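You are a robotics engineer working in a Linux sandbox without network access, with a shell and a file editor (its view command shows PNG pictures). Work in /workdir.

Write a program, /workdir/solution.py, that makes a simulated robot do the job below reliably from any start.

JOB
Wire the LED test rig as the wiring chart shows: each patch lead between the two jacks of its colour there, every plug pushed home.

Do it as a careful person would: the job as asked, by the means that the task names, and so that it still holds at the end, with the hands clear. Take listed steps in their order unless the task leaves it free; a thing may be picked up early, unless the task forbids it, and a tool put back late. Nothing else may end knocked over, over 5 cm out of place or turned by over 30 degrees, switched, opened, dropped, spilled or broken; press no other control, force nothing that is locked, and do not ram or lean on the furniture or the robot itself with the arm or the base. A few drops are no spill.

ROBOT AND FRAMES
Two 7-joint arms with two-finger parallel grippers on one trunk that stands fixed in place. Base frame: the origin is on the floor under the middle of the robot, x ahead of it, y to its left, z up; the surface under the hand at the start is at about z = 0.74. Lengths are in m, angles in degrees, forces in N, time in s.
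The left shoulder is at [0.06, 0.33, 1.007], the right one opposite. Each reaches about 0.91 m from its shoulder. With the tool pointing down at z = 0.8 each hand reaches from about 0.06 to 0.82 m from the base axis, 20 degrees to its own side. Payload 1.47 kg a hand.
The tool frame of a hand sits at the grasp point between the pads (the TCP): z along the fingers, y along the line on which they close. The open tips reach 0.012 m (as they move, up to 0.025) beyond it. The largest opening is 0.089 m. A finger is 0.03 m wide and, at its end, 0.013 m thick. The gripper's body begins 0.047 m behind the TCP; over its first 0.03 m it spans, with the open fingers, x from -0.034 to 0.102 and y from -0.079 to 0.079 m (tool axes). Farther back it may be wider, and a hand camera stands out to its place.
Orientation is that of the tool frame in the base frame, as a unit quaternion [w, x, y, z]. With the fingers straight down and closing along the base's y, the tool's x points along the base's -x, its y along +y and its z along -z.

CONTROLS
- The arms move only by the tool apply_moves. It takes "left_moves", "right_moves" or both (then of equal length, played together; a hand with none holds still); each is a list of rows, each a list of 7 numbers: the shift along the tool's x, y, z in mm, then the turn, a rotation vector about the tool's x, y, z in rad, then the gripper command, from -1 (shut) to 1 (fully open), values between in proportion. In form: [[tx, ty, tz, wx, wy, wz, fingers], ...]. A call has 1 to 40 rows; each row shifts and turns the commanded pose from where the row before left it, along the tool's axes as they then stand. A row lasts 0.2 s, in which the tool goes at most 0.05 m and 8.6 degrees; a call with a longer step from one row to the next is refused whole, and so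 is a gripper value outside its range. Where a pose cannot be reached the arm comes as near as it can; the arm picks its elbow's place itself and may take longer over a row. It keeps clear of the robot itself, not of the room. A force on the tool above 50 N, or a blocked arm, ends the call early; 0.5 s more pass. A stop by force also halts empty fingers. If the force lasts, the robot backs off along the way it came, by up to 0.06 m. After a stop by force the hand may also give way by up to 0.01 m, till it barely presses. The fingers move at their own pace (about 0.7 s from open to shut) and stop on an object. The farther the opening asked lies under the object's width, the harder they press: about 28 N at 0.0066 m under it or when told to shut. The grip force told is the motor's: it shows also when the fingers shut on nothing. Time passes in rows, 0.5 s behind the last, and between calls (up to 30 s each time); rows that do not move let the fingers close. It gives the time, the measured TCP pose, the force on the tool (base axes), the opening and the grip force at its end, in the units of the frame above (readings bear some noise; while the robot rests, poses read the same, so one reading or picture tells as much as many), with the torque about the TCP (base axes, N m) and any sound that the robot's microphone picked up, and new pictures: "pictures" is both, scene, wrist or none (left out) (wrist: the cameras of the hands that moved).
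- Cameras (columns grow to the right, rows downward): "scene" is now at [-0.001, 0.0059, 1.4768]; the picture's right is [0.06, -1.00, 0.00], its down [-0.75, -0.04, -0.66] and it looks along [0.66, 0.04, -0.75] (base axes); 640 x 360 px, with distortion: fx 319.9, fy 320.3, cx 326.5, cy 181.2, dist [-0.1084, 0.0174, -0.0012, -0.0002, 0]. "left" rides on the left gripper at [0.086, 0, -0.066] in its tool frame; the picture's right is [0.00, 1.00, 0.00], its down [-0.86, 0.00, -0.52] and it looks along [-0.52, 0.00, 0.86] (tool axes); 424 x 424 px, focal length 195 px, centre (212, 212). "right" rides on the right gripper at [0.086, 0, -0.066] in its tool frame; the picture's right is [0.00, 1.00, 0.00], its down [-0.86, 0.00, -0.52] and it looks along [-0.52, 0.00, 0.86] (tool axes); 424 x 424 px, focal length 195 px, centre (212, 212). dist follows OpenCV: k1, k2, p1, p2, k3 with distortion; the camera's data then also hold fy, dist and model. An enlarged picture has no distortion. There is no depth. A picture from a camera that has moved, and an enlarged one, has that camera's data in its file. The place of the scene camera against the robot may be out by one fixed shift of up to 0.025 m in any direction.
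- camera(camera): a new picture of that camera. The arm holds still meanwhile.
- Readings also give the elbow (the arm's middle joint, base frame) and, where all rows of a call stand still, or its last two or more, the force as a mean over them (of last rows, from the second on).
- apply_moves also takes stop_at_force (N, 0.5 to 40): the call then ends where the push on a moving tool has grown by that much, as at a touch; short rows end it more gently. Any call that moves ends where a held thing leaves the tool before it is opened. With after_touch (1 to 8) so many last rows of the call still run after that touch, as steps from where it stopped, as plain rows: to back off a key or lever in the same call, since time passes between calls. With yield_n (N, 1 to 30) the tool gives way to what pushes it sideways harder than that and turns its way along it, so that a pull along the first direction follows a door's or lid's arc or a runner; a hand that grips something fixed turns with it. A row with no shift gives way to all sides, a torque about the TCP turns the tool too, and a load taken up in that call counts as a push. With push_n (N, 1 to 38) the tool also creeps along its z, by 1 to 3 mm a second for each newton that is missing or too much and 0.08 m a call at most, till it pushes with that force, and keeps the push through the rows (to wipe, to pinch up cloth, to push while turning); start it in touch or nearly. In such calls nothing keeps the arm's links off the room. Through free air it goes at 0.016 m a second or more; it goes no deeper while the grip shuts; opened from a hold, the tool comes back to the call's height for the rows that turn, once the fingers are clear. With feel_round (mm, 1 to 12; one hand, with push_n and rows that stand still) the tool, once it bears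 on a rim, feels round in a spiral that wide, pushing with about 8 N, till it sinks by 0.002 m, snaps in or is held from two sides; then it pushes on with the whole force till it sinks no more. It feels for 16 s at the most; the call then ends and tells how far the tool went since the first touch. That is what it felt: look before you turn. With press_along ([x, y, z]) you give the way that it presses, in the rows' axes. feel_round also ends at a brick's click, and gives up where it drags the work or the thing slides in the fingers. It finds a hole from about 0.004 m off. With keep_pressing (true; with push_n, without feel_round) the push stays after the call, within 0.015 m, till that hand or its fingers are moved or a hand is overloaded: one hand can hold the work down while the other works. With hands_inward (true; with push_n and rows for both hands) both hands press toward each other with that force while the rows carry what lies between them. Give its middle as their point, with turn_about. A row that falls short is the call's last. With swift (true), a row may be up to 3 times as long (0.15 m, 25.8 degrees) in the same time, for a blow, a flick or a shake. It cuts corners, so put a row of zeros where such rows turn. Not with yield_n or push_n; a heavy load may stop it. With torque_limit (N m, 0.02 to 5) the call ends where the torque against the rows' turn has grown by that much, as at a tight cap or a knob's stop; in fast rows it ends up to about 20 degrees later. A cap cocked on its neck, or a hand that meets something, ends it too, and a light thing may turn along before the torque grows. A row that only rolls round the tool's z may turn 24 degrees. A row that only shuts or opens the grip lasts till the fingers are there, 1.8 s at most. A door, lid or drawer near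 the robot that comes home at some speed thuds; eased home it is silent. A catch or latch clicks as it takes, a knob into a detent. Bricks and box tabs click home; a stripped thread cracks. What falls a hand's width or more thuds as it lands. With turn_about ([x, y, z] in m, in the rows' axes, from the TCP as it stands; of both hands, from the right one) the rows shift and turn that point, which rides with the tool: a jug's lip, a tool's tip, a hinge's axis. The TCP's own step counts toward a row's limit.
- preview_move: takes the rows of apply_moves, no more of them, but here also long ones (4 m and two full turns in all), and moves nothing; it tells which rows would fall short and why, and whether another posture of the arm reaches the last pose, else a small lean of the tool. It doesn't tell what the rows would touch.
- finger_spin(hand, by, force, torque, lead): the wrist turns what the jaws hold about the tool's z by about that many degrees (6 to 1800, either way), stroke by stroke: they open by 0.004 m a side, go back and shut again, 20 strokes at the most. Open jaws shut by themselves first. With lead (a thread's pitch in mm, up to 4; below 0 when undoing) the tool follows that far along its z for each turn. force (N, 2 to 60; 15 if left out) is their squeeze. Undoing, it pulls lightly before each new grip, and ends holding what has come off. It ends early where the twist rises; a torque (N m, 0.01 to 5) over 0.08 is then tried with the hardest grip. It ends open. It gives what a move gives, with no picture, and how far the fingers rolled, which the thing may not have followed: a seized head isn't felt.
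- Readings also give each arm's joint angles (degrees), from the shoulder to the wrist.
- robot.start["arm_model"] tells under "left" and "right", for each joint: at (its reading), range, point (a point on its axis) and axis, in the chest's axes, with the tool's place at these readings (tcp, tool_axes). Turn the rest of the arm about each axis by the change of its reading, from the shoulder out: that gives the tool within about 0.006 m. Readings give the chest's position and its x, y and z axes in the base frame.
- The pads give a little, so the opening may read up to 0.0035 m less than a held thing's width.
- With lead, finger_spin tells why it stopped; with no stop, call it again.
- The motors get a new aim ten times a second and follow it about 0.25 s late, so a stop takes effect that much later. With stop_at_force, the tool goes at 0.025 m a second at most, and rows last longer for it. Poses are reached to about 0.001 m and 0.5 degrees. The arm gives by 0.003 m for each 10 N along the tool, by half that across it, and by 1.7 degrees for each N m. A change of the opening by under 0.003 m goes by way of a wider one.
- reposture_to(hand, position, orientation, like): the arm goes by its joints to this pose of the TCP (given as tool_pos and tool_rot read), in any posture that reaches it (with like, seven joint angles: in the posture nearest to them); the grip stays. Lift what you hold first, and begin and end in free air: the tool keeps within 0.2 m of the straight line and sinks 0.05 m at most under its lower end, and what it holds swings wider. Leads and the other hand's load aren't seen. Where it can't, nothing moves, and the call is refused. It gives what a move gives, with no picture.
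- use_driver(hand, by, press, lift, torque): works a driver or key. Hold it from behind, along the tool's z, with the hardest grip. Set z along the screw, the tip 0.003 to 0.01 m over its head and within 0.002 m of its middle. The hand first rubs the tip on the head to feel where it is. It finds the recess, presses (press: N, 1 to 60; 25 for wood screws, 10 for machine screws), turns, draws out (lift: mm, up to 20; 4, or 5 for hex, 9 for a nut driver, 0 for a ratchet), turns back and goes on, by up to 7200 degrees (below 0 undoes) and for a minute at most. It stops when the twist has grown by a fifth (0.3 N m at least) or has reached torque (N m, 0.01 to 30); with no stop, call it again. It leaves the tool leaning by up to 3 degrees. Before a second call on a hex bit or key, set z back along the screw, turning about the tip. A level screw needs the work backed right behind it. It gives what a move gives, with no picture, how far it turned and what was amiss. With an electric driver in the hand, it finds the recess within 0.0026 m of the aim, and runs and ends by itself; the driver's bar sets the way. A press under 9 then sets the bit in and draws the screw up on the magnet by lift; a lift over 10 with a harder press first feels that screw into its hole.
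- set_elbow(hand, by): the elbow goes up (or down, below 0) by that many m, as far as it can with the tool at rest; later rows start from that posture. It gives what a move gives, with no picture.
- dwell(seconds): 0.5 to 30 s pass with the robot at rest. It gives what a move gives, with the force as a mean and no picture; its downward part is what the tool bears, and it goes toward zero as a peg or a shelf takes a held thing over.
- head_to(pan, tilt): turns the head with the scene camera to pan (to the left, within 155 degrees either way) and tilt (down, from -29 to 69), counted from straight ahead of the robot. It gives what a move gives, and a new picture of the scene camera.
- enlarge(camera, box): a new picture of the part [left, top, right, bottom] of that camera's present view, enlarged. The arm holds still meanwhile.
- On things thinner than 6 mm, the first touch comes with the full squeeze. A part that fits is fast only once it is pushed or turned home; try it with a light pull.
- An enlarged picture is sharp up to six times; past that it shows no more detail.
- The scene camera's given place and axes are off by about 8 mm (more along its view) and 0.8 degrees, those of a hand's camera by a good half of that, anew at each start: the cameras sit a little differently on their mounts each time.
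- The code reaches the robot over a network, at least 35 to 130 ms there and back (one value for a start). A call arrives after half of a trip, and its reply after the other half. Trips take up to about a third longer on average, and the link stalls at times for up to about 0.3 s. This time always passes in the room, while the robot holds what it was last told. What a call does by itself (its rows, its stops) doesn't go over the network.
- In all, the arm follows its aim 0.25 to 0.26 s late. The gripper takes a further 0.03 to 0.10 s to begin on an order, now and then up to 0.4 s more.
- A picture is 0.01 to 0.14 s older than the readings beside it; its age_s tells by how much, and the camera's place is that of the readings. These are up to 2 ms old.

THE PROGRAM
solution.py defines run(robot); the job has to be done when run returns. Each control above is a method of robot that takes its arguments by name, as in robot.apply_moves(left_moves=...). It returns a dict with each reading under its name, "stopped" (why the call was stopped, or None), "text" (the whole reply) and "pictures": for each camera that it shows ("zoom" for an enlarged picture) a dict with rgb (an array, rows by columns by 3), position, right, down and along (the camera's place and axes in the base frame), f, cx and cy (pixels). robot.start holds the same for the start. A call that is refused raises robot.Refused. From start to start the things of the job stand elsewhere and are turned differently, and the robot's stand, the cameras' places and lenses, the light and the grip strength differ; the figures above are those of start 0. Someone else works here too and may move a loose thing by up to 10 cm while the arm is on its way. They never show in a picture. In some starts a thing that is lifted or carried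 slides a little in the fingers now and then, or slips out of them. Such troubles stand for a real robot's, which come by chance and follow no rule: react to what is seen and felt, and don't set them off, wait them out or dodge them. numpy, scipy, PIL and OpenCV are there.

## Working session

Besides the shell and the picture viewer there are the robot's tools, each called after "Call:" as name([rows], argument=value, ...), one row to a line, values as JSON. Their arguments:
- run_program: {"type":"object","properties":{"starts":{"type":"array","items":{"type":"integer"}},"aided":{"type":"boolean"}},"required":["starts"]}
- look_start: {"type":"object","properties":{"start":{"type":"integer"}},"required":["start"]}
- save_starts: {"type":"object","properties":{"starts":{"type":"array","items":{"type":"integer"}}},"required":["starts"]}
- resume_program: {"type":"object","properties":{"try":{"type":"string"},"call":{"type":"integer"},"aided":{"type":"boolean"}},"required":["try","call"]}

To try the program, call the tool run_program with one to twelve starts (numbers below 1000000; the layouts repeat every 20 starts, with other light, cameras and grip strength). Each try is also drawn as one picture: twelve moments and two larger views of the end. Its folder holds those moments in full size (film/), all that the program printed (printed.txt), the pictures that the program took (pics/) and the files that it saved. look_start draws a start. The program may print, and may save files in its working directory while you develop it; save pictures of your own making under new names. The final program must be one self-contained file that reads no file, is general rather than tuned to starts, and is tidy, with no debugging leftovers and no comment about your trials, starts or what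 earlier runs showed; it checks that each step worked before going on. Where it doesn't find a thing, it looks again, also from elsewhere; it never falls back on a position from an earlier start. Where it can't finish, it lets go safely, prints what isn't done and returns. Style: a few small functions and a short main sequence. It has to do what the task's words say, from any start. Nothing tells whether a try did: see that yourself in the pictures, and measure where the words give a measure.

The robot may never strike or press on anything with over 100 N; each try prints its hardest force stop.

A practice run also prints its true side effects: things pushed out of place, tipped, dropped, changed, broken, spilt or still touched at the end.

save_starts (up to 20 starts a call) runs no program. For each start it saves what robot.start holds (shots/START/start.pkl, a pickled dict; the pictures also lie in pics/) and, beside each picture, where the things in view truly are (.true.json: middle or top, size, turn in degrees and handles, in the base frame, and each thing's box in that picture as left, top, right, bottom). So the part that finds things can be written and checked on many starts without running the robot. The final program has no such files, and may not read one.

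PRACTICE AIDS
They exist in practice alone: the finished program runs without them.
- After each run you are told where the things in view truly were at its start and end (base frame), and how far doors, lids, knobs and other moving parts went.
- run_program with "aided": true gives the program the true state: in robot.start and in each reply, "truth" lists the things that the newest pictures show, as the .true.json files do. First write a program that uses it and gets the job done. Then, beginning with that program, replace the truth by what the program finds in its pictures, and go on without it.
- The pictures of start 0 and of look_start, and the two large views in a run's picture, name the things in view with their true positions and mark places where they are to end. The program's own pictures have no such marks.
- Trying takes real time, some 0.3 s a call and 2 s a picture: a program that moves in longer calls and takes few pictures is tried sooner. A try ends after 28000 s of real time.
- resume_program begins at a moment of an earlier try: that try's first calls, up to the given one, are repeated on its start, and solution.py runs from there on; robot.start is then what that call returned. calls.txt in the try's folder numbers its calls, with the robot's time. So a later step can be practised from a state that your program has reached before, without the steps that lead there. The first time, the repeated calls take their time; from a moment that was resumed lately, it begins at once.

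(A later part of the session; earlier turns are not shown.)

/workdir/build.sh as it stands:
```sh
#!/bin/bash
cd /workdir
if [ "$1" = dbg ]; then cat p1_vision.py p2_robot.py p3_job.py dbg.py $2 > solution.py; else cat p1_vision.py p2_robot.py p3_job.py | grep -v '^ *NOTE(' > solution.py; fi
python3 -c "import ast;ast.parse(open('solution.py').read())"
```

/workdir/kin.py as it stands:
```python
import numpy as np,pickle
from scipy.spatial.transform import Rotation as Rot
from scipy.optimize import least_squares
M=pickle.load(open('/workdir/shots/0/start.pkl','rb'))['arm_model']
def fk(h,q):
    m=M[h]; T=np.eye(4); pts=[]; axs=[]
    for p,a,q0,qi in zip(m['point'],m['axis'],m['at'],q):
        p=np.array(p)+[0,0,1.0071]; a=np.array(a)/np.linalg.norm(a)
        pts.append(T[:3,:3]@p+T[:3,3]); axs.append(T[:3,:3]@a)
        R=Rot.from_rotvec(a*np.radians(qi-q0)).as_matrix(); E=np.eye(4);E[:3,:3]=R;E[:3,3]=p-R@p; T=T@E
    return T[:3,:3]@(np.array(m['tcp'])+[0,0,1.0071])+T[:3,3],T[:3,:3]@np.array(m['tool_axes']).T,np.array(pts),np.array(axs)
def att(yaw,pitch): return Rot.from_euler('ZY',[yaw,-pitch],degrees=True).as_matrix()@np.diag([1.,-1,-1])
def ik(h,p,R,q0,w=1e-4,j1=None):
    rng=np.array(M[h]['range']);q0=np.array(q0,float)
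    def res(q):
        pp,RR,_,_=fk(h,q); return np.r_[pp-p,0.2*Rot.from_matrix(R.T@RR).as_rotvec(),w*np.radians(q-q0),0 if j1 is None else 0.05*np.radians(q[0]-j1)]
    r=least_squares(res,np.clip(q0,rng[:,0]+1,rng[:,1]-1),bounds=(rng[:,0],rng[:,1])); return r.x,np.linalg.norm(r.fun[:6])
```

```bash
cd /workdir && cat p1_vision.py
```

```text
"""Wire the LED test rig as its wiring chart shows.

The head camera finds the jacks and reads the chart; all cameras are calibrated on the jacks.
A plug is taken from the bench with the hand leaning toward its pin, stood upright by pitching
the hand, checked in the fingers and pushed into its jack till it snaps home. Before each new
plug the bench is searched afresh and the plugs that are already in are checked.
Lengths are in metres and angles in degrees.
"""
import itertools
from collections import namedtuple

import cv2
import numpy as np
from scipy.optimize import least_squares, linear_sum_assignment
from scipy.spatial.transform import Rotation

UP = np.array([0.0, 0.0, 1.0])
BENCH_Z = 0.74

# The rig: four boxes in a row, each with a red jack on the left and a black one on the right.
BOX_PITCH, BOX_HEIGHT, JACK_GAP = 0.116, 0.047, 0.048
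JACK_ALONG = np.array([(1.5 - box) * BOX_PITCH + side * JACK_GAP / 2 for box in range(4) for side in (1, -1)])

# A plug: a rounded square body with the pin at one end and a boot for the cable at the other.
BODY_HALF, BODY_ROUND = np.array([0.015, 0.0064, 0.0064]), 0.002
PIN_LENGTH, LEAD_LENGTH = 0.018, 0.38

# For each colour: its hue, how far the hue may stray, and the least saturation.
COLOURS = {"red": (-3, 14, 0.36), "yellow": (52, 16, 0.33), "green": (140, 30, 0.27), "blue": (226, 11, 0.42)}
ROOM_TINT = np.array([1.04, 1.0, 1.085])

# A plug's pose: the middle of its body, and axes with x toward the pin and z toward the hand.
Plug = namedtuple("Plug", "centre axes")


def unit(vector):
    return vector / np.linalg.norm(vector)


def turn(order, *angles):
    return Rotation.from_euler(order, angles if len(angles) > 1 else angles[0], degrees=True).as_matrix()


def heading(vector):
    return float(np.degrees(np.arctan2(vector[1], vector[0])))


# ---------------------------------------------------------------- pictures

class View:
    """A picture with its camera's pose, corrected by a shift and a turn in the camera's own axes."""

    def __init__(self, picture, fix=np.zeros(6), balance=1.0):
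        self.rgb, self.f, self.balance = picture["rgb"], float(picture["f"]), balance
        self.middle = np.array([picture["cx"], picture["cy"]]) - 0.5
        axes = np.column_stack([picture["right"], picture["down"], picture["along"]])
        self.told = np.array(picture["position"], float), Rotation.from_matrix(axes).as_matrix()
        self.correct(fix)

    def correct(self, fix):
        position, axes = self.told
        self.position = position + axes @ fix[:3]
        self.axes = axes @ Rotation.from_rotvec(fix[3:]).as_matrix()
        return self

    def project(self, points):
        local = (np.asarray(points) - self.position) @ self.axes
        return local[..., :2] / np.maximum(local[..., 2:], 1e-3) * self.f + self.middle

    def pixels_per_metre(self, points):
        return self.f / np.maximum((np.asarray(points) - self.position) @ self.axes[:, 2], 1e-3)

    def on_level(self, pixel, z):
        ray = self.axes @ np.append((np.asarray(pixel) - self.middle) / self.f, 1.0)
        return self.position + ray * (z - self.position[2]) / min(ray[2], -1e-3)

    def shows(self, point, margin=8):
        pixel = self.project(point)
        return bool(np.all(pixel > margin) and np.all(pixel < np.array(self.rgb.shape[1::-1]) - margin))

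    def sample(self, points):
        pixels = self.project(points).astype(np.float32)
        return cv2.remap(self.rgb, pixels[..., 0], pixels[..., 1], cv2.INTER_CUBIC)


def white_balance(rgb):
    """The gains that take a camera's colour cast out, from a picture of the mostly grey room."""
    pixels = rgb[(rgb.min(2) > 30) & (rgb.max(2) < 250)].astype(float)
    return ROOM_TINT / np.median(pixels / pixels[:, 1:2], axis=0)


def colour_mask(view, colour):
    """The pixels of a colour; a channel at its limit is also tried as being brighter than it reads."""
    hue, spread, least = COLOURS[colour]
    mask = np.zeros(view.rgb.shape[:2], np.uint8)
    for boost in (1.0, 1.15):
        rgb = view.rgb * np.where(view.rgb > 250, boost, 1.0) * view.balance / 255
        hsv = cv2.cvtColor(cv2.GaussianBlur(rgb.astype(np.float32), (0, 0), 0.6), cv2.COLOR_RGB2HSV)
        near = np.abs((hsv[..., 0] - hue + 180) % 360 - 180) < spread
        mask |= near & (hsv[..., 1] > least) & (hsv[..., 2] > 0.09)
    return mask


def disc(diameter):
    size = max(1, int(diameter) | 1)
    return cv2.getStructuringElement(cv2.MORPH_ELLIPSE, (size, size))


def blobs(mask):
    """The middle, area, width and height of each patch of a mask."""
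    _, _, stats, middles = cv2.connectedComponentsWithStats(mask)
    return [(middle, s[4], s[2], s[3]) for middle, s in zip(middles[1:], stats[1:])]


def level_grid(centre, half, step):
    offsets = np.arange(-half, half + step / 2, step)
    x, y = np.meshgrid(offsets, offsets, indexing="ij")
    return centre + np.stack([x, y, np.zeros_like(x)], -1)


# ---------------------------------------------------------------- the rig and its chart

def find_ring(view, guess, reach):
    """The middle of the concentric rings near a guessed jack, and how ring-like it is (0 to 1)."""
    step, radius = 0.0005, 19
    points = level_grid(guess, reach + 0.012, step)
    flat = np.sqrt(cv2.GaussianBlur(view.sample(points).astype(np.float32), (0, 0), 1.2))
    along_x, along_y = np.gradient(flat, axis=(0, 1))
    edges = ((along_x + 1j * along_y) ** 2).sum(-1)
    edges /= np.sqrt(np.abs(edges)) + 1e-6
    span = np.arange(-radius, radius + 1)
    spokes = span[:, None] + 1j * span[None, :]
    window = (np.abs(spokes) > 3) & (np.abs(spokes) < radius)
    radial = window * np.exp(2j * np.angle(spokes))

    def gather(field, kernel):
        return cv2.filter2D(field.astype(np.float32), -1, kernel.astype(np.float32))

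    score = gather(edges.real, radial.real) + gather(edges.imag, radial.imag)
    score /= gather(np.abs(edges), window) + 0.02 * window.sum()
    inner = score[24:-24, 24:-24]
    i, j = np.add(np.unravel_index(inner.argmax(), inner.shape), 24)
    peaks = [0.5 * (a - c) / min(a - 2 * b + c, -1e-9) for a, b, c in (score[i - 1:i + 2, j], score[i, j - 1:j + 2])]
    return points[i, j] + step * np.append(np.clip(peaks, -0.5, 0.5), 0), float(score[i, j])


def sight_jacks(view, jacks, reach):
    """The pixel of each jack that is clearly seen near its expected place, by the jack's number."""
    rings = {k: find_ring(view, jack, reach) for k, jack in enumerate(jacks) if view.shows(jack, 15)}
    return {k: view.project(ring) for k, (ring, score) in rings.items() if score > 0.66}


def find_jack_row(view):
    """The eight jacks from left to right, found by their four evenly spaced red rings; or None."""
    spots = []
    for middle, area, _, _ in blobs(colour_mask(view, "red")):
        spot = view.on_level(middle, BENCH_Z + BOX_HEIGHT)
        if 2e-5 < area / view.pixels_per_metre(spot) ** 2 < 3e-4:
            spots.append(spot)
    for left, right in itertools.permutations(spots, 2):
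        row = (left - right) / (3 * BOX_PITCH)
        if abs(np.linalg.norm(row) - 1) < 0.06 and row[1] > 0.6:
            jacks = left + np.outer(JACK_ALONG - JACK_ALONG[0], row)
            if all(min(np.linalg.norm(spot - jack) for spot in spots) < 0.006 for jack in jacks[2:6:2]):
                return jacks
    return None


def calibrate(sightings, jacks, jacks_known=False):
    """The camera's correction and the jacks that best explain (view, pixels) sightings, and the miss in pixels."""
    def place(x):
        return jacks if jacks_known else jacks + x[6:9] + np.outer(JACK_ALONG, x[9:12])

    def errors(x):
        misses = [(view.correct(x[:6]).project(place(x)[list(seen)]) - list(seen.values())).ravel()
                  for view, seen in sightings]
        return np.concatenate(misses + [8 * x])

    fit = least_squares(errors, np.zeros(12), loss="soft_l1", f_scale=0.3, x_scale=1e-3)
    fit = least_squares(errors, fit.x, loss="cauchy", f_scale=0.2, x_scale=1e-3)
    return fit.x[:6], place(fit.x), np.percentile(np.abs(fit.fun[:-12]), 75) if sightings else np.inf


def chart_dots(view):
    """The chart's row of eight terminal dots from left to right, each as (pixel, colour); or None."""
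    for size in (7, 5, 9, 11, 13):
        dots = []
        for colour in COLOURS:
            solid = cv2.morphologyEx(colour_mask(view, colour), cv2.MORPH_OPEN, disc(size))
            dots += [(middle, colour) for middle, area, width, height in blobs(solid)
                     if max(width, height) < min(3.2 * size, 1.5 * min(width, height)) and area > 0.6 * width * height]
        for (first, _), (last, _) in itertools.combinations(dots, 2):
            length, (dx, dy) = np.linalg.norm(last - first), unit(last - first + 1e-9)
            row = [dot for dot in dots if abs((dot[0] - first) @ (-dy, dx)) < 0.01 * length]
            row.sort(key=lambda dot: dot[0][0])
            if sorted(colour for _, colour in row) == sorted(2 * list(COLOURS)):
                gaps = np.diff([pixel[0] for pixel, _ in row])
                if gaps.max() < 1.7 * gaps.min():
                    return row
    return None


def paint_between(rgb, pixels):
    """The colour halfway between each pair of pixels, relative to the brightest of them."""
    middles = np.reshape(pixels, (4, 2, 2)).mean(1)
    paints = np.array([np.median(cv2.getRectSubPix(rgb, (5, 5), tuple(map(float, m))), axis=(0, 1)) for m in middles])
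    return paints / paints.max()


def read_wiring(chart, rig, jacks):
    """For each colour its two jacks' numbers, or None. Panels and boxes are paired by their paint."""
    dots = chart_dots(chart)
    if dots is None:
        return None
    panels = paint_between(chart.rgb, [pixel for pixel, _ in dots])
    boxes = paint_between(rig.rgb, rig.project(jacks))
    box_of = linear_sum_assignment(np.linalg.norm(panels[:, None] - boxes[None], axis=2))[1]
    return {colour: [int(2 * box_of[n // 2] + n % 2) for n, dot in enumerate(dots) if dot[1] == colour]
            for colour in COLOURS}


# ---------------------------------------------------------------- plugs in pictures

CORNERS = np.array(list(itertools.product((-1, 1), repeat=3))) * (BODY_HALF - BODY_ROUND)
EDGES = np.array([(a, a + bit) for a in range(8) for bit in (1, 2, 4) if not a & bit])
BOOT = np.array([[-BODY_HALF[0], 0, 0], [-BODY_HALF[0] - 0.01, 0, 0]])
BOOT_RADII = np.array([0.004, 0.002])
FAN = np.array([(np.cos(a), np.sin(a)) for a in np.linspace(0, np.pi, 8, endpoint=False)])


def outside_hull(view, balls, radii, edges, pixels):
    """How many pixels each pixel lies outside the outline of the hull round some balls."""
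    middles = view.project(balls)
    sides = (middles[edges[:, 1]] - middles[edges[:, 0]])[:, ::-1] * (1, -1) + 1e-9
    normals = np.vstack([sides / np.linalg.norm(sides, axis=1, keepdims=True), FAN])
    normals = np.vstack([normals, -normals])
    extent = (middles @ normals.T + (radii * view.pixels_per_metre(balls))[:, None]).max(0)
    return (pixels @ normals.T - extent).max(1)


def outside_body(view, plug, pixels):
    """How far each pixel lies outside a plug's body, in metres at the plug."""
    distance = outside_hull(view, plug.centre + CORNERS @ plug.axes.T, BODY_ROUND, EDGES, pixels)
    return distance / view.pixels_per_metre(plug.centre)


def outside_boot(view, plug, pixels):
    """How far each pixel lies outside the boot and the start of the cable, in metres at the plug."""
    distance = outside_hull(view, plug.centre + BOOT @ plug.axes.T, BOOT_RADII, np.array([(0, 1)]), pixels)
    return distance / view.pixels_per_metre(plug.centre)


def plug_mask(view, colour, near):
    """The mask of a colour, with gleams on a plug near the given point filled in."""
    return cv2.morphologyEx(colour_mask(view, colour), cv2.MORPH_CLOSE, disc(0.002 * view.pixels_per_metre(near)))


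def outline(view, mask, plug, within):
    """Points on the edge of a mask near the outline of a plug's body, leaving out the boot and cable."""
    contours = cv2.findContours(mask, cv2.RETR_LIST, cv2.CHAIN_APPROX_NONE)[0]
    points = np.vstack([np.zeros((0, 2))] + [c[:, 0] for c in contours if len(c) > 12])
    points = points[np.all((points > 0) & (points < np.array(mask.shape[::-1]) - 1), axis=1)]
    points = points[(np.abs(outside_body(view, plug, points)) < within) & (outside_boot(view, plug, points) > 0.001)]
    return points[::1 + len(points) // 250]


def fit_plug(shots, guess, leeway):
    """The plug whose outline best matches the (view, mask) shots.

    leeway: how far it may shift along (m) and turn about (degrees) each axis of the guess."""
    scale = np.concatenate([leeway[:3], np.radians(leeway[3:])])

    def moved(x):
        change = x * scale
        return Plug(guess.centre + guess.axes @ change[:3], guess.axes @ Rotation.from_rotvec(change[3:]).as_matrix())

    def errors(x, outlines, tolerance):
        misses = [(outside_body(view, moved(x), points) + 0.5 / view.pixels_per_metre(guess.centre)) / tolerance
                  for (view, _), points in zip(shots, outlines)]
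        return np.concatenate([np.sign(m) * np.sqrt(np.log1p(m ** 2) * 40 / max(len(m), 40)) for m in misses] + [x])

    x = np.zeros(6)
    for tolerance in (0.002, 0.001, 0.0004):
        outlines = [outline(view, mask, moved(x), 4 * tolerance) for view, mask in shots]
        x = least_squares(errors, x, args=(outlines, tolerance), max_nfev=12, ftol=1e-3).x
    return moved(x)


def fit_either_way(shots, guess, leeway):
    """The better fit of a plug as guessed and with its ends swapped, and its worst match."""
    fits = [fit_plug(shots, Plug(guess.centre, guess.axes @ turn("z", flip)), leeway) for flip in (0, 180)]
    scores = [[match(view, mask, plug) for view, mask in shots] for plug in fits]
    best = int(np.argmax(np.sum(scores, axis=1)))
    return fits[best], min(scores[best])


def match(view, mask, plug):
    """How well a mask fills the plug's outline and leaves its surroundings empty (1 at best)."""
    reach = 0.03 * view.pixels_per_metre(plug.centre)
    span = np.linspace(-reach, reach, 60)
    pixels = np.rint(view.project(plug.centre) + np.stack(np.meshgrid(span, span), -1).reshape(-1, 2)).astype(int)
    pixels = pixels[np.all((pixels >= 0) & (pixels < mask.shape[::-1]), axis=1)]
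    distance = np.minimum(outside_body(view, plug, pixels), outside_boot(view, plug, pixels))
    coloured = mask[pixels[:, 1], pixels[:, 0]]
    inside, around = coloured[distance < -0.0005], coloured[(distance > 0.001) & (distance < 0.004)]
    return float(inside.mean() - around.mean()) if len(inside) > 20 and len(around) > 20 else 0.0


def clutter(view, mask, plug):
    """The share of a ring round a plug that has its colour; a cable alone covers a twentieth."""
    ring = plug.centre + 0.03 * np.array([turn("z", yaw)[:, 0] for yaw in range(0, 360, 5)])
    pixels = view.project(ring[None]).astype(np.float32)
    return float(cv2.remap(mask, pixels[..., 0], pixels[..., 1], cv2.INTER_NEAREST).mean())


def plugs_in(view, colour, resting_place):
    """The lying plugs of a colour in a view, as (score, plug); resting_place tells where one could be."""
    middle = view.on_level(np.array(view.rgb.shape[1::-1]) / 2, BENCH_Z)
    mask, found = plug_mask(view, colour, middle), []
    for pixel, area, _, _ in blobs(cv2.morphologyEx(mask, cv2.MORPH_OPEN, disc(0.007 * view.pixels_per_metre(middle)))):
        centre = resting_place(view, pixel)
        if centre is None or not 1.2e-4 < area / view.pixels_per_metre(centre) ** 2 < 9e-4:
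            continue
        guess = max((Plug(centre, turn("z", yaw)) for yaw in range(0, 360, 15)), key=lambda p: match(view, mask, p))
        plug, score = fit_either_way([(view, mask)], guess, (0.01, 0.01, 0.0003, 1, 1, 30))
        found.append((score - 2 * max(0.0, clutter(view, mask, plug) - 0.06), plug))
    return sorted((item for item in found if item[0] > 0.5), key=lambda item: -item[0])


def held_ends(view, colour, plug):
    """The picture rows where a plug between the fingers begins and ends, or None.

    The far end lies in shade, so it is found as the first sharp edge past the well-lit part."""
    column, mm = view.project(plug.centre)[0], view.pixels_per_metre(plug.centre) / 1000

    def band(picture, left, right):
        return picture[:, int(column + left * mm):int(column + right * mm) + 1]

    mask = cv2.morphologyEx(colour_mask(view, colour), cv2.MORPH_CLOSE, disc(5 * mm))
    shoulders = np.minimum(band(mask, -5.3, -4.3).mean(1), band(mask, 4.3, 5.3).mean(1)) > 0.5
    runs = np.flatnonzero(np.diff(np.pad(shoulders, 1))).reshape(-1, 2)
    top, lit = max(runs, key=np.ptp, default=(0, 0))
    if lit - top < 3 * mm:
        return None
    lit = top + np.argmax(np.append(band(mask, -3.5, 3.5)[top:].mean(1), 0) < 0.3)
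    shades = cv2.GaussianBlur(np.log(band(view.rgb, -3.5, 3.5) + 10.0), (0, 0), 0.2 * mm)
    first = max(0, int(lit - 1.5 * mm))
    steps = np.linalg.norm(np.median(np.gradient(shades, axis=0), axis=1), axis=1)[first:int(lit + 9 * mm)]
    rise = np.argmax(steps > 0.5 * steps.max())
    return np.array([top - 0.5, first + rise + np.argmax(steps[rise:rise + int(mm)])])


def fit_held(view, ends, guess):
    """A held plug, slid and turned between the fingers so that it begins and ends in the given rows."""
    def moved(x):
        return Plug(guess.centre + guess.axes @ (0.001 * x[0], 0, 0.003 * x[1]), guess.axes @ turn("y", 3 * x[2]))

    def errors(x):
        corners = moved(x).centre + CORNERS @ moved(x).axes.T
        rows, scale = view.project(corners)[:, 1], view.pixels_per_metre(corners)
        misses = np.array([(rows - BODY_ROUND * scale).min(), (rows + BODY_ROUND * scale).max()]) - ends
        return np.append(misses / (0.0002 * scale.mean()), x)

    return moved(least_squares(errors, np.zeros(3)).x)
```

```bash
cd /workdir && cat inj3.py && cat dbg.py && ls runs/027 runs/027/* | head -60 && cat rep.py ana.py pic.py
```

```text
# ---- in-hand errors and diagonal grips (development only)
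_G = {"n": 0}
_check_hold, _seat, _run3 = check_hold, seat, run
def check_hold(hand, colour, held):
    held = _check_hold(hand, colour, held)
    _G["n"] += 1
    if held is None or _G["n"] % 4 == 0:
        return held
    dz, tilt = _G["rng"].choice([-1, 1]) * _G["rng"].uniform(0.0015, 0.0032), _G["rng"].uniform(-4, 4)
    NOTE("inject", info=("err", round(dz * 1000, 1), round(tilt, 1)))
    axes = held.axes @ turn("y", tilt)
    tip = pin_tip(held) + dz * held.axes[:, 2]
    return Plug(tip - (BODY_HALF[0] + PIN_LENGTH) * axes[:, 0], axes)
def seat(hand, rig, number, held):
    if _G["n"] % 4 == 0 and number in (7, 0, 1, 6, 5, 3):
        hand.glide(raised(hand.pose, -0.006), step=0.0015)
        plug, pose = in_room(hand, held), hand.pose
        hand.grip(0.03)
        a = -45.0 * hand.side
        hand.go(Pose(plug.centre + turn("z", a) @ (pose.position - plug.centre), pose.yaw + a, pose.pitch), within=0.0006)
        hand.grip(0.0)
        NOTE("inject", info=("diagonal", hand.width))
    return _seat(hand, rig, number, held)
def run(robot):
    _G["rng"] = np.random.default_rng(int(abs(robot.start["pictures"]["scene"]["f"]) * 1000))
    _run3(robot)


import pickle, traceback
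_LOG = []
def _plain(v):
    if isinstance(v, View): return {"view": dict(rgb=None, f=v.f, middle=v.middle, position=v.position, axes=v.axes, balance=v.balance)}
    if isinstance(v, (Plug, Pose)): return tuple(v)
    if isinstance(v, list): return [_plain(x) for x in v]
    return v
def NOTE(tag, **kw):
    _LOG.append(("note", tag, {k: _plain(v) for k, v in kw.items()}))
class _Logger:
    def __init__(self, robot):
        self._r, self.start, self.Refused = robot, robot.start, robot.Refused
        _LOG.append(("start", {}, robot.start))
    def __getattr__(self, name):
        def call(**kw):
            try:
                r = getattr(self._r, name)(**kw)
            except self._r.Refused as e:
                _LOG.append(("refused", (name, kw), str(e))); raise
            _LOG.append((name, kw, r)); return r
        return call
_run = run
def run(robot):
    try:
        _run(_Logger(robot))
    except Exception:
        traceback.print_exc(limit=-3)
    finally:
        pickle.dump(_LOG, open("log.pkl", "wb"))
import sys,numpy as np
from ana import load,extra,short
from scipy.spatial.transform import Rotation
np.set_printoptions(precision=1,suppress=True,linewidth=220)
def qR(q): w,x,y,z=q; return Rotation.from_quat([x,y,z,w]).as_matrix()
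def report(d):
    n=0; job=None; held=None; ref=None; out=[]; downs=[]; tips=[]; seen={}; hold=False
    for e in load(d):
        if e[0] not in('note','start','refused'): n+=1
        if e[0]=='refused': out.append(f'{n} REFUSED {e[1][0]} {e[2][:150]}')
        if e[0]=='note':
            k=e[2]
            if e[1]=='job': job=k['info']; ref=None
            elif e[1]=='down': ref=None; downs.append(round(k['err'][2]*1000))
            elif e[1]=='entered': tips.append(round(k['tip'][2]*1000))
            elif e[1]=='learned':
                i=k['info']
                if i[3]>0.2 or abs(i[2][2]-787.2)>1: out.append(f'{n} learned {i}')
            elif e[1] in('setback','felt','event','home','inject'): out.append(f"{n} {job} {e[1]} {k.get('info',k.get('tip',0)*1000)}")
        r=e[2] if e[0] in('apply_moves','reposture_to') else None
        if r:
            kw=e[1]; h=kw.get('hand') or ('left' if 'left_moves' in kw else 'right')
            x=[short(l) for l in extra(r)]; x=[l[:20]+l[l.find('(row'):][:70] if '(row' in l else l for l in x if l!='heard: snap' and not l.endswith('touch')]
            if x: out.append(f"{n} {h[0]} {job} {' | '.join(x)[:230]}")
            F=np.linalg.norm(r[h+'_ft_force'])
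            if F>5 and not kw.get('stop_at_force') and not kw.get('push_n'): out.append(f'{n} {h[0]} {job} force {r[h+"_ft_force"]}')
            P=np.array(r[h+'_tool_pos']); R=qR(r[h+'_tool_rot'])
            if job and r[h+'_grasp_force']>5 and 0.01<r[h+'_gripper_width']<0.015:
                tr=[t for t in r.get('truth',[]) if t['name']==job[0]+' banana plug' and np.linalg.norm(t['centre']-P)<0.06]
                if tr:
                    c=R.T@(tr[0]['centre']-P)*1000
                    if ref is None: ref=c
                    if np.linalg.norm(c-ref)>2.0: out.append(f"{n} {h[0]} {job} SLID {c-ref} tilt {tr[0]['tilt']} F {r[h+'_ft_force']} z {P[2]:.3f}"); ref=c
        if e[0] not in('note','refused'):
            for t in e[2].get('truth',[]):
                if 'plug' in t['name'] or 'lead' in t['name'] or 'centre' not in t: continue
                L=seen.setdefault(t['name'],[])
                if L and min(np.linalg.norm(np.array(t['centre'])-c) for c in L)>0.005 and 'capacitor' not in t['name']: out.append(f"{n} MOVED {t['name']} {L[-1]} -> {t['centre']}")
                L.append(t['centre'])
    print('==',d,'down',downs,'tip',tips)
    for l in out[:int(__import__("os").environ.get("N",30))]: print('  ',l)
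for d in sys.argv[1:]: report(d)
import pickle,sys,numpy as np,cv2,re
from kin import fk
np.set_printoptions(precision=1,suppress=True,linewidth=220)
def load(d): return pickle.load(open(d+'/log.pkl','rb'))
def extra(r): return [l for l in r['text'].split('\n') if not l.startswith(('left_','right_','time','chest','head','left joints','right joints','hardest','stops so'))]
def lowest(h,q):
    p,R,P,A=fk(h,q); return P[5]
def short(x):
    x=re.sub(r'the force on the tool changed by as much as was asked.*','touch',x); x=re.sub(r' \((left|right) hand\)','',x)
    return x.replace('stopped in row','STOP')[:130]
def dump(d,a=0,b=10**6,brief=False):
    n=0
    for e in load(d):
        if e[0] not in('note','start','refused'): n+=1
        if not a<=n<=b: continue
        if e[0]=='note':
            if brief and e[1] in('hold','scan'): continue
            print('   #',n,e[1],*[(v*1000 if isinstance(v,np.ndarray) and v.shape==(3,) else v) for k,v in e[2].items() if k in('err','tip','info')])
        elif e[0]=='refused': print('   REFUSED',e[1][0],e[2][:200])
        elif e[0] in('apply_moves','reposture_to'):
            kw,r=e[1:]; h=kw.get('hand') or ('left' if 'left_moves' in kw else 'right')
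            if brief and not extra(r): continue
            o=''.join(f' {k[:5]}={v}' for k,v in kw.items() if k in('stop_at_force','push_n','feel_round'))
            print(n,e[0][:3],h[0],len(kw.get(h+'_moves',[])),o,f"t{r['time']:.0f}",np.round(np.array(r[h+'_tool_pos'])*1000).astype(int),'F',np.round(r[h+'_ft_force']).astype(int),f"w{r[h+'_gripper_width']*1000:.1f}",*([] if brief else [np.round(r[h+'_joint angles']).astype(int),'wz%.0f'%(1000*lowest(h,r[h+'_joint angles'])[2])]),*[short(x) for x in extra(r)])
        elif e[0]=='preview_move' and 'short' in e[2]['text']: print(n,'preview',e[2]['text'][:300])
if __name__=='__main__':
    a=sys.argv[2:]; brief='b' in a
    dump(sys.argv[1],*[int(x) for x in a if x!='b'],brief=brief)
# pic.py RUN n1 n2 ... : montage of the pictures returned by calls n (or the next one with a picture)
import sys,cv2,numpy as np
from ana import load
L=load(sys.argv[1]); n=0; P={}
for e in L:
    if e[0] in('note','start','refused'): continue
    n+=1
    if e[2].get('pictures'): P[n]=list(e[2]['pictures'].values())[0]['rgb']
want=sys.argv[2:]; ims=[]
for w in want:
    ks=[k for k in P if int(w.split('-')[0])<=k<=int(w.split('-')[1])] if '-' in w else [min(k for k in P if k>=int(w))]
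    for k in ks:
        im=P[k]; im=cv2.resize(im,(im.shape[1]*330//im.shape[0],330),interpolation=cv2.INTER_AREA); im=np.ascontiguousarray(im); cv2.putText(im,str(k),(2,14),0,0.5,(255,255,0),1); ims.append(im)
rows=[[]]
for im in ims:
    if sum(i.shape[1] for i in rows[-1])+im.shape[1]>1400 and rows[-1]: rows.append([])
    rows[-1].append(im)
W=max(sum(i.shape[1] for i in r) for r in rows)
cv2.imwrite('viz/m.png',np.vstack([np.pad(np.hstack(r),((0,0),(0,W-sum(i.shape[1] for i in r)),(0,0))) for r in rows])[...,::-1])ls: cannot access 'runs/027': No such file or directory
ls: cannot access 'runs/027/*': No such file or directory
```

```bash
cd /workdir && ls runs | tail -30 && for s in 42 43 44; do N=200 python3 rep.py runs/027_start$s | grep -n -B6 -m1 "MOVED" | cut -c1-200; echo; done
```

```text
021_start25
021_start26
021_start27
021_start28
022_start14
022_start16
023_start16
024_start29
024_start30
024_start31
024_start32
024_start33
024_start35
025_start36
025_start38
025_start39
026_start100
026_start101
026_start102
026_start103
026_start104
026_start105
026_start106
026_start107
026_start108
026_start109
027_start40
027_start42
027_start43
027_start44
1-== runs/027_start42 down [3, 0, 5, 0, 0, 1, 0, 0, 0, 1, 0, 0, -1, -1, 1, 0, 0, 1, 0, 1, 0, 15, 1, -1] tip [-18, -19, -17, -1, -15, -18, -18, -18, -17, -18, -16, -18, -18, -20]
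2-   62 ('green', 2) inject ('err', np.float64(-2.9), 1.9)
3-   99 ('green', 7) inject ('err', np.float64(-2.2), -2.5)
4-   125 ('red', 4) inject ('err', np.float64(-2.3), -0.3)
5-   158 l ('red', 0) force [-2.6, -1.0, 5.2]
6:   160 MOVED heat sink [0.495, 0.18, 0.791] -> [0.512, 0.212, 0.796]

1-== runs/027_start43 down [3, 4, 3, 1, 0, -1, 0, 1, 0, -1, -1, 0, 0, 0] tip [-18, -18, -18, -18, -18, -17, -17, -17, -18]
2-   59 ('green', 2) inject ('err', np.float64(1.8), -2.6)
3-   124 ('green', 7) inject ('err', np.float64(3.0), 1.2)
4-   179 ('red', 4) inject ('err', np.float64(2.6), 3.8)
5:   243 MOVED heat sink [0.545, 0.33, 0.791] -> [0.548, 0.36, 0.794]

2-   17 REFUSED reposture_to it found no way there; nothing moved
3-   18 l None left hand out of rea(row 6: joint 6, 7 at its end (1 is at the shoulder); short by 0.0
4-   60 ('green', 2) inject ('err', np.float64(2.5), 3.1)
5-   110 ('green', 7) inject ('err', np.float64(1.6), 2.5)
6-   145 ('red', 4) inject ('err', np.float64(2.4), 3.9)
7-   180 ('red', 4) event ('firm', 15.9)
8:   208 MOVED heat sink [0.495, 0.23, 0.791] -> [0.523, 0.266, 0.792]
```

```bash
cd /workdir && python3 ana.py runs/027_start42 150 163 | cut -c1-200; echo; python3 ana.py runs/027_start43 234 246 | cut -c1-200; echo;  python3 ana.py runs/027_start44 200 210 | cut -c1-200
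```

```text
150 app l 5  t253 [486  59 821] F [0 0 0] w13.2 [ 23  37  16  90 -16  80  -7] wz1077
151 app l 16  t257 [501  68 851] F [ 0  0 -1] w12.6 [111  66 -72 153  -2 -44  73] wz936
   # 152 hold
   # 152 refit (array([-0.3, -0. , 26.4]), 68.5)
153 app l 7  t259 [572  68 844] F [0 0 0] w12.6 [ 98  74 -69 140   0 -47  74] wz914
154 app l 5  t260 [572  68 838] F [0 0 0] w12.6 [ 96  74 -68 140   0 -48  74] wz909
155 app l 3  t262 [572  68 836] F [0 0 0] w12.6 [ 97  75 -68 140   1 -48  74] wz906
156 app l 3  t263 [571  68 836] F [ 0 -1  0] w12.6 [ 97  75 -68 140   1 -48  74] wz906
157 app l 20  stop_=5 t267 [571  68 823] F [-1 -2  2] w12.6 [ 96  77 -66 139   2 -48  74] wz895
   # 157 dab [-0.6 -0.5 -7.3]
158 app l 7  t269 [571  68 819] F [-3 -1  5] w12.6 [ 96  78 -66 139   3 -49  75] wz890
159 app l 3  t271 [571  68 819] F [1 0 0] w30.0 [ 96  78 -66 139   4 -49  74] wz890
160 app l 8  t273 [582  85 816] F [ 1 -1  1] w30.0 [ 53  75 -58 115 -32 -95  50] wz862
161 app l 3  t274 [582  84 819] F [0 0 0] w30.0 [ 52  74 -57 115 -33 -95  48] wz861
162 app l 3  t276 [582  84 819] F [0 0 0] w18.3 [ 52  74 -57 115 -33 -95  48] wz861
   # 162 inject ('diagonal', 0.0183)
163 app l 21  stop_=16 t278 [586  87 821] F [-5 -1 -2] w14.5 [ 45  66 -48 115 -40 -90  38] wz854 the left wrist leant on something, up to 54 N STOP 9: the arm was blocked (hand on something outside); 
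   # 163 push (16, False, True)
   # 163 event ('firm', 8.9)

234 app l 3  t417 [624 216 838] F [ 0  0 -1] w12.8 [-30  59  56 134  20 -72 -48] wz896
235 app l 21  stop_=5 t420 [625 216 831] F [0 0 2] w12.8 [-30  60  55 134  18 -73 -47] wz886 STOP 14: touch
   # 235 dab [ 2.2  0.8 -0.2]
236 app l 5  t422 [620 215 838] F [0 0 0] w12.8 [-30  58  56 135  20 -73 -48] wz893
237 app l 3  t423 [620 215 838] F [ 0 -1  0] w12.8 [-30  59  56 135  20 -73 -48] wz893
238 app l 3  t424 [622 215 837] F [ 0  0 -1] w12.8 [-30  59  55 135  19 -72 -48] wz892
239 app l 3  t425 [621 215 838] F [0 0 1] w12.8 [-30  58  55 135  20 -73 -47] wz893
240 app l 21  stop_=5 t430 [622 215 825] F [ 1 -1  0] w12.8 [-29  61  53 134  16 -74 -46] wz877 STOP 20: touch
   # 240 dab [-0.5 -0.5 -5.9]
241 app l 7  t432 [622 215 821] F [-1  1  3] w12.8 [-28  62  52 134  16 -74 -46] wz872
242 app l 3  t433 [622 215 820] F [0 0 0] w30.0 [-28  62  52 134  16 -74 -46] wz871
243 app l 9  t436 [630 232 821] F [ 0  0 -1] w30.0 [-70  77  62 128 -47  -9 -46] wz873
244 app l 3  t437 [630 230 820] F [-1 -1 -1] w30.0 [-70  77  62 128 -47  -9 -46] wz872
245 app l 3  t438 [630 230 820] F [0 0 0] w18.4 [-70  77  62 128 -47  -9 -46] wz872
   # 245 inject ('diagonal', 0.0184)
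246 app l 21  stop_=16 t442 [631 230 813] F [ 1 -1  1] w18.4 [-69  78  61 128 -48 -10 -47] wz862 heard: snap STOP 14: touch
   # 246 push (16, True, True)
   # 246 entered [  1.   -1.9 -17.6]

200 app l 16  t354 [503 116 851] F [0 0 0] w12.9 [ 75  36 -34 154  26 -59  22] wz890
   # 201 hold
   # 201 refit (array([-0.9, -0. , 27.1]), 65.3)
202 app l 7  t356 [575 118 848] F [0 0 0] w12.9 [ 66  41 -35 143  18 -55  23] wz885
203 app l 6  t357 [572 117 839] F [0 0 0] w12.9 [ 65  42 -34 143  18 -56  23] wz879
204 app l 3  t359 [573 117 839] F [0 0 0] w12.9 [ 66  42 -34 142  19 -55  23] wz879
205 app l 20  stop_=5 t363 [572 117 826] F [0 2 2] w12.9 [ 64  45 -33 142  18 -58  24] wz865
   # 205 dab [-0.3 -1.  -6.5]
206 app l 7  t365 [572 117 821] F [1 2 4] w12.9 [ 64  46 -33 141  19 -58  25] wz859
207 app l 3  t367 [572 117 821] F [0 0 0] w29.9 [ 64  46 -33 141  19 -58  25] wz859
208 app l 9  t369 [582 133 819] F [ 0  0 -1] w29.9 [ 33  56 -39 120 -51 -82  30] wz863
209 app l 3  t370 [582 133 821] F [-1  1  1] w29.9 [ 32  56 -39 120 -51 -82  29] wz862
210 app l 3  t372 [582 132 820] F [0 0 0] w29.9 [ 32  56 -38 120 -51 -82  29] wz861
```

```bash
cd /workdir && for i in 1_vision 2_robot 3_job; do cp p$i.py old_p${i%%_*}_v7.py; done && ./build.sh && cp solution.py cand_v7.py && wc -l solution.py && awk 'length>120' solution.py; grep -n "NOTE\|truth\|pickle\|open(" solution.py; python3 -m pyflakes solution.py 2>&1 | head; python3 - <<'E'
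import ast,re
src=open('/workdir/solution.py').read()
t=ast.parse(src)
names=set()
for n in ast.walk(t):
    if isinstance(n,(ast.FunctionDef,ast.ClassDef)): names.add(n.name)
for n in t.body:
    if isinstance(n,ast.Assign):
        for x in ast.walk(n.targets[0]):
            if isinstance(x,ast.Name): names.add(x.id)
for nm in sorted(names):
    if len(re.findall(r'\b'+nm+r'\b',src))<2: print('unused',nm)
L=[(n.end_lineno-n.lineno+1,n.name) for n in ast.walk(t) if isinstance(n,ast.FunctionDef)]
print(len(L),sorted(L)[-8:])
# unused locals / args
for f in ast.walk(t):
    if isinstance(f,ast.FunctionDef):
        loads={x.id for x in ast.walk(f) if isinstance(x,ast.Name) and isinstance(x.ctx,ast.Load)}
        stores={x.id for x in ast.walk(f) if isinstance(x,ast.Name) and isinstance(x.ctx,ast.Store)}|{a.arg for a in f.args.args}
        u=stores-loads-{'_','self'}
        if u: print(f.name,u)
E
grep -n "#" solution.py | cut -c1-150
```

```text
1054 solution.py
python3.13: No module named pyflakes
unused run
117 [(17, 'chart_dots'), (17, 'learn_rig'), (19, 'examine'), (20, 'fit_plug'), (21, 'held_ends'), (21, 'plans'), (21, 'wire'), (22, 'find_ring')]
20:# The rig: four boxes in a row, each with a red jack on the left and a black one on the right.
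24:# A plug: a rounded square body with the pin at one end and a boot for the cable at the other.
28:# For each colour: its hue, how far the hue may stray, and the least saturation.
32:# A plug's pose: the middle of its body, and axes with x toward the pin and z toward the hand.
48:# ---------------------------------------------------------------- pictures
121:# ---------------------------------------------------------------- the rig and its chart
222:# ---------------------------------------------------------------- plugs in pictures
367:# ---------------------------------------------------------------- the robot
376:# The left hand's calibration views, as (yaw, pitch, place along the jacks); the right hand's mirror them.
379:# Offsets of a pin's tip from its jack (back, left, up): where it waits, and where it feels for the hole.
383:# The hand in the tool's axes, in slices of (z, least x, greatest x, half width) from the fingertips to the wrist.
391:# A hand's pose: at yaw 0 and pitch 0 the fingers point down with the camera ahead; pitch raises them forward.
625:# ---------------------------------------------------------------- getting to know the rig
662:# ---------------------------------------------------------------- choosing what to do
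664:# One plug to be plugged: the jack's number, where the lead's other end is, and the other loose plugs.
796:# ---------------------------------------------------------------- handling one plug
832:        # The hand rests on a box: draw the plug out from there and take it deeper.
838:    # Wider than the plug's faces yet narrower than its corners: a cable or a pin is caught with it.
947:# ---------------------------------------------------------------- plugs that are in
1004:# ---------------------------------------------------------------- the job
```

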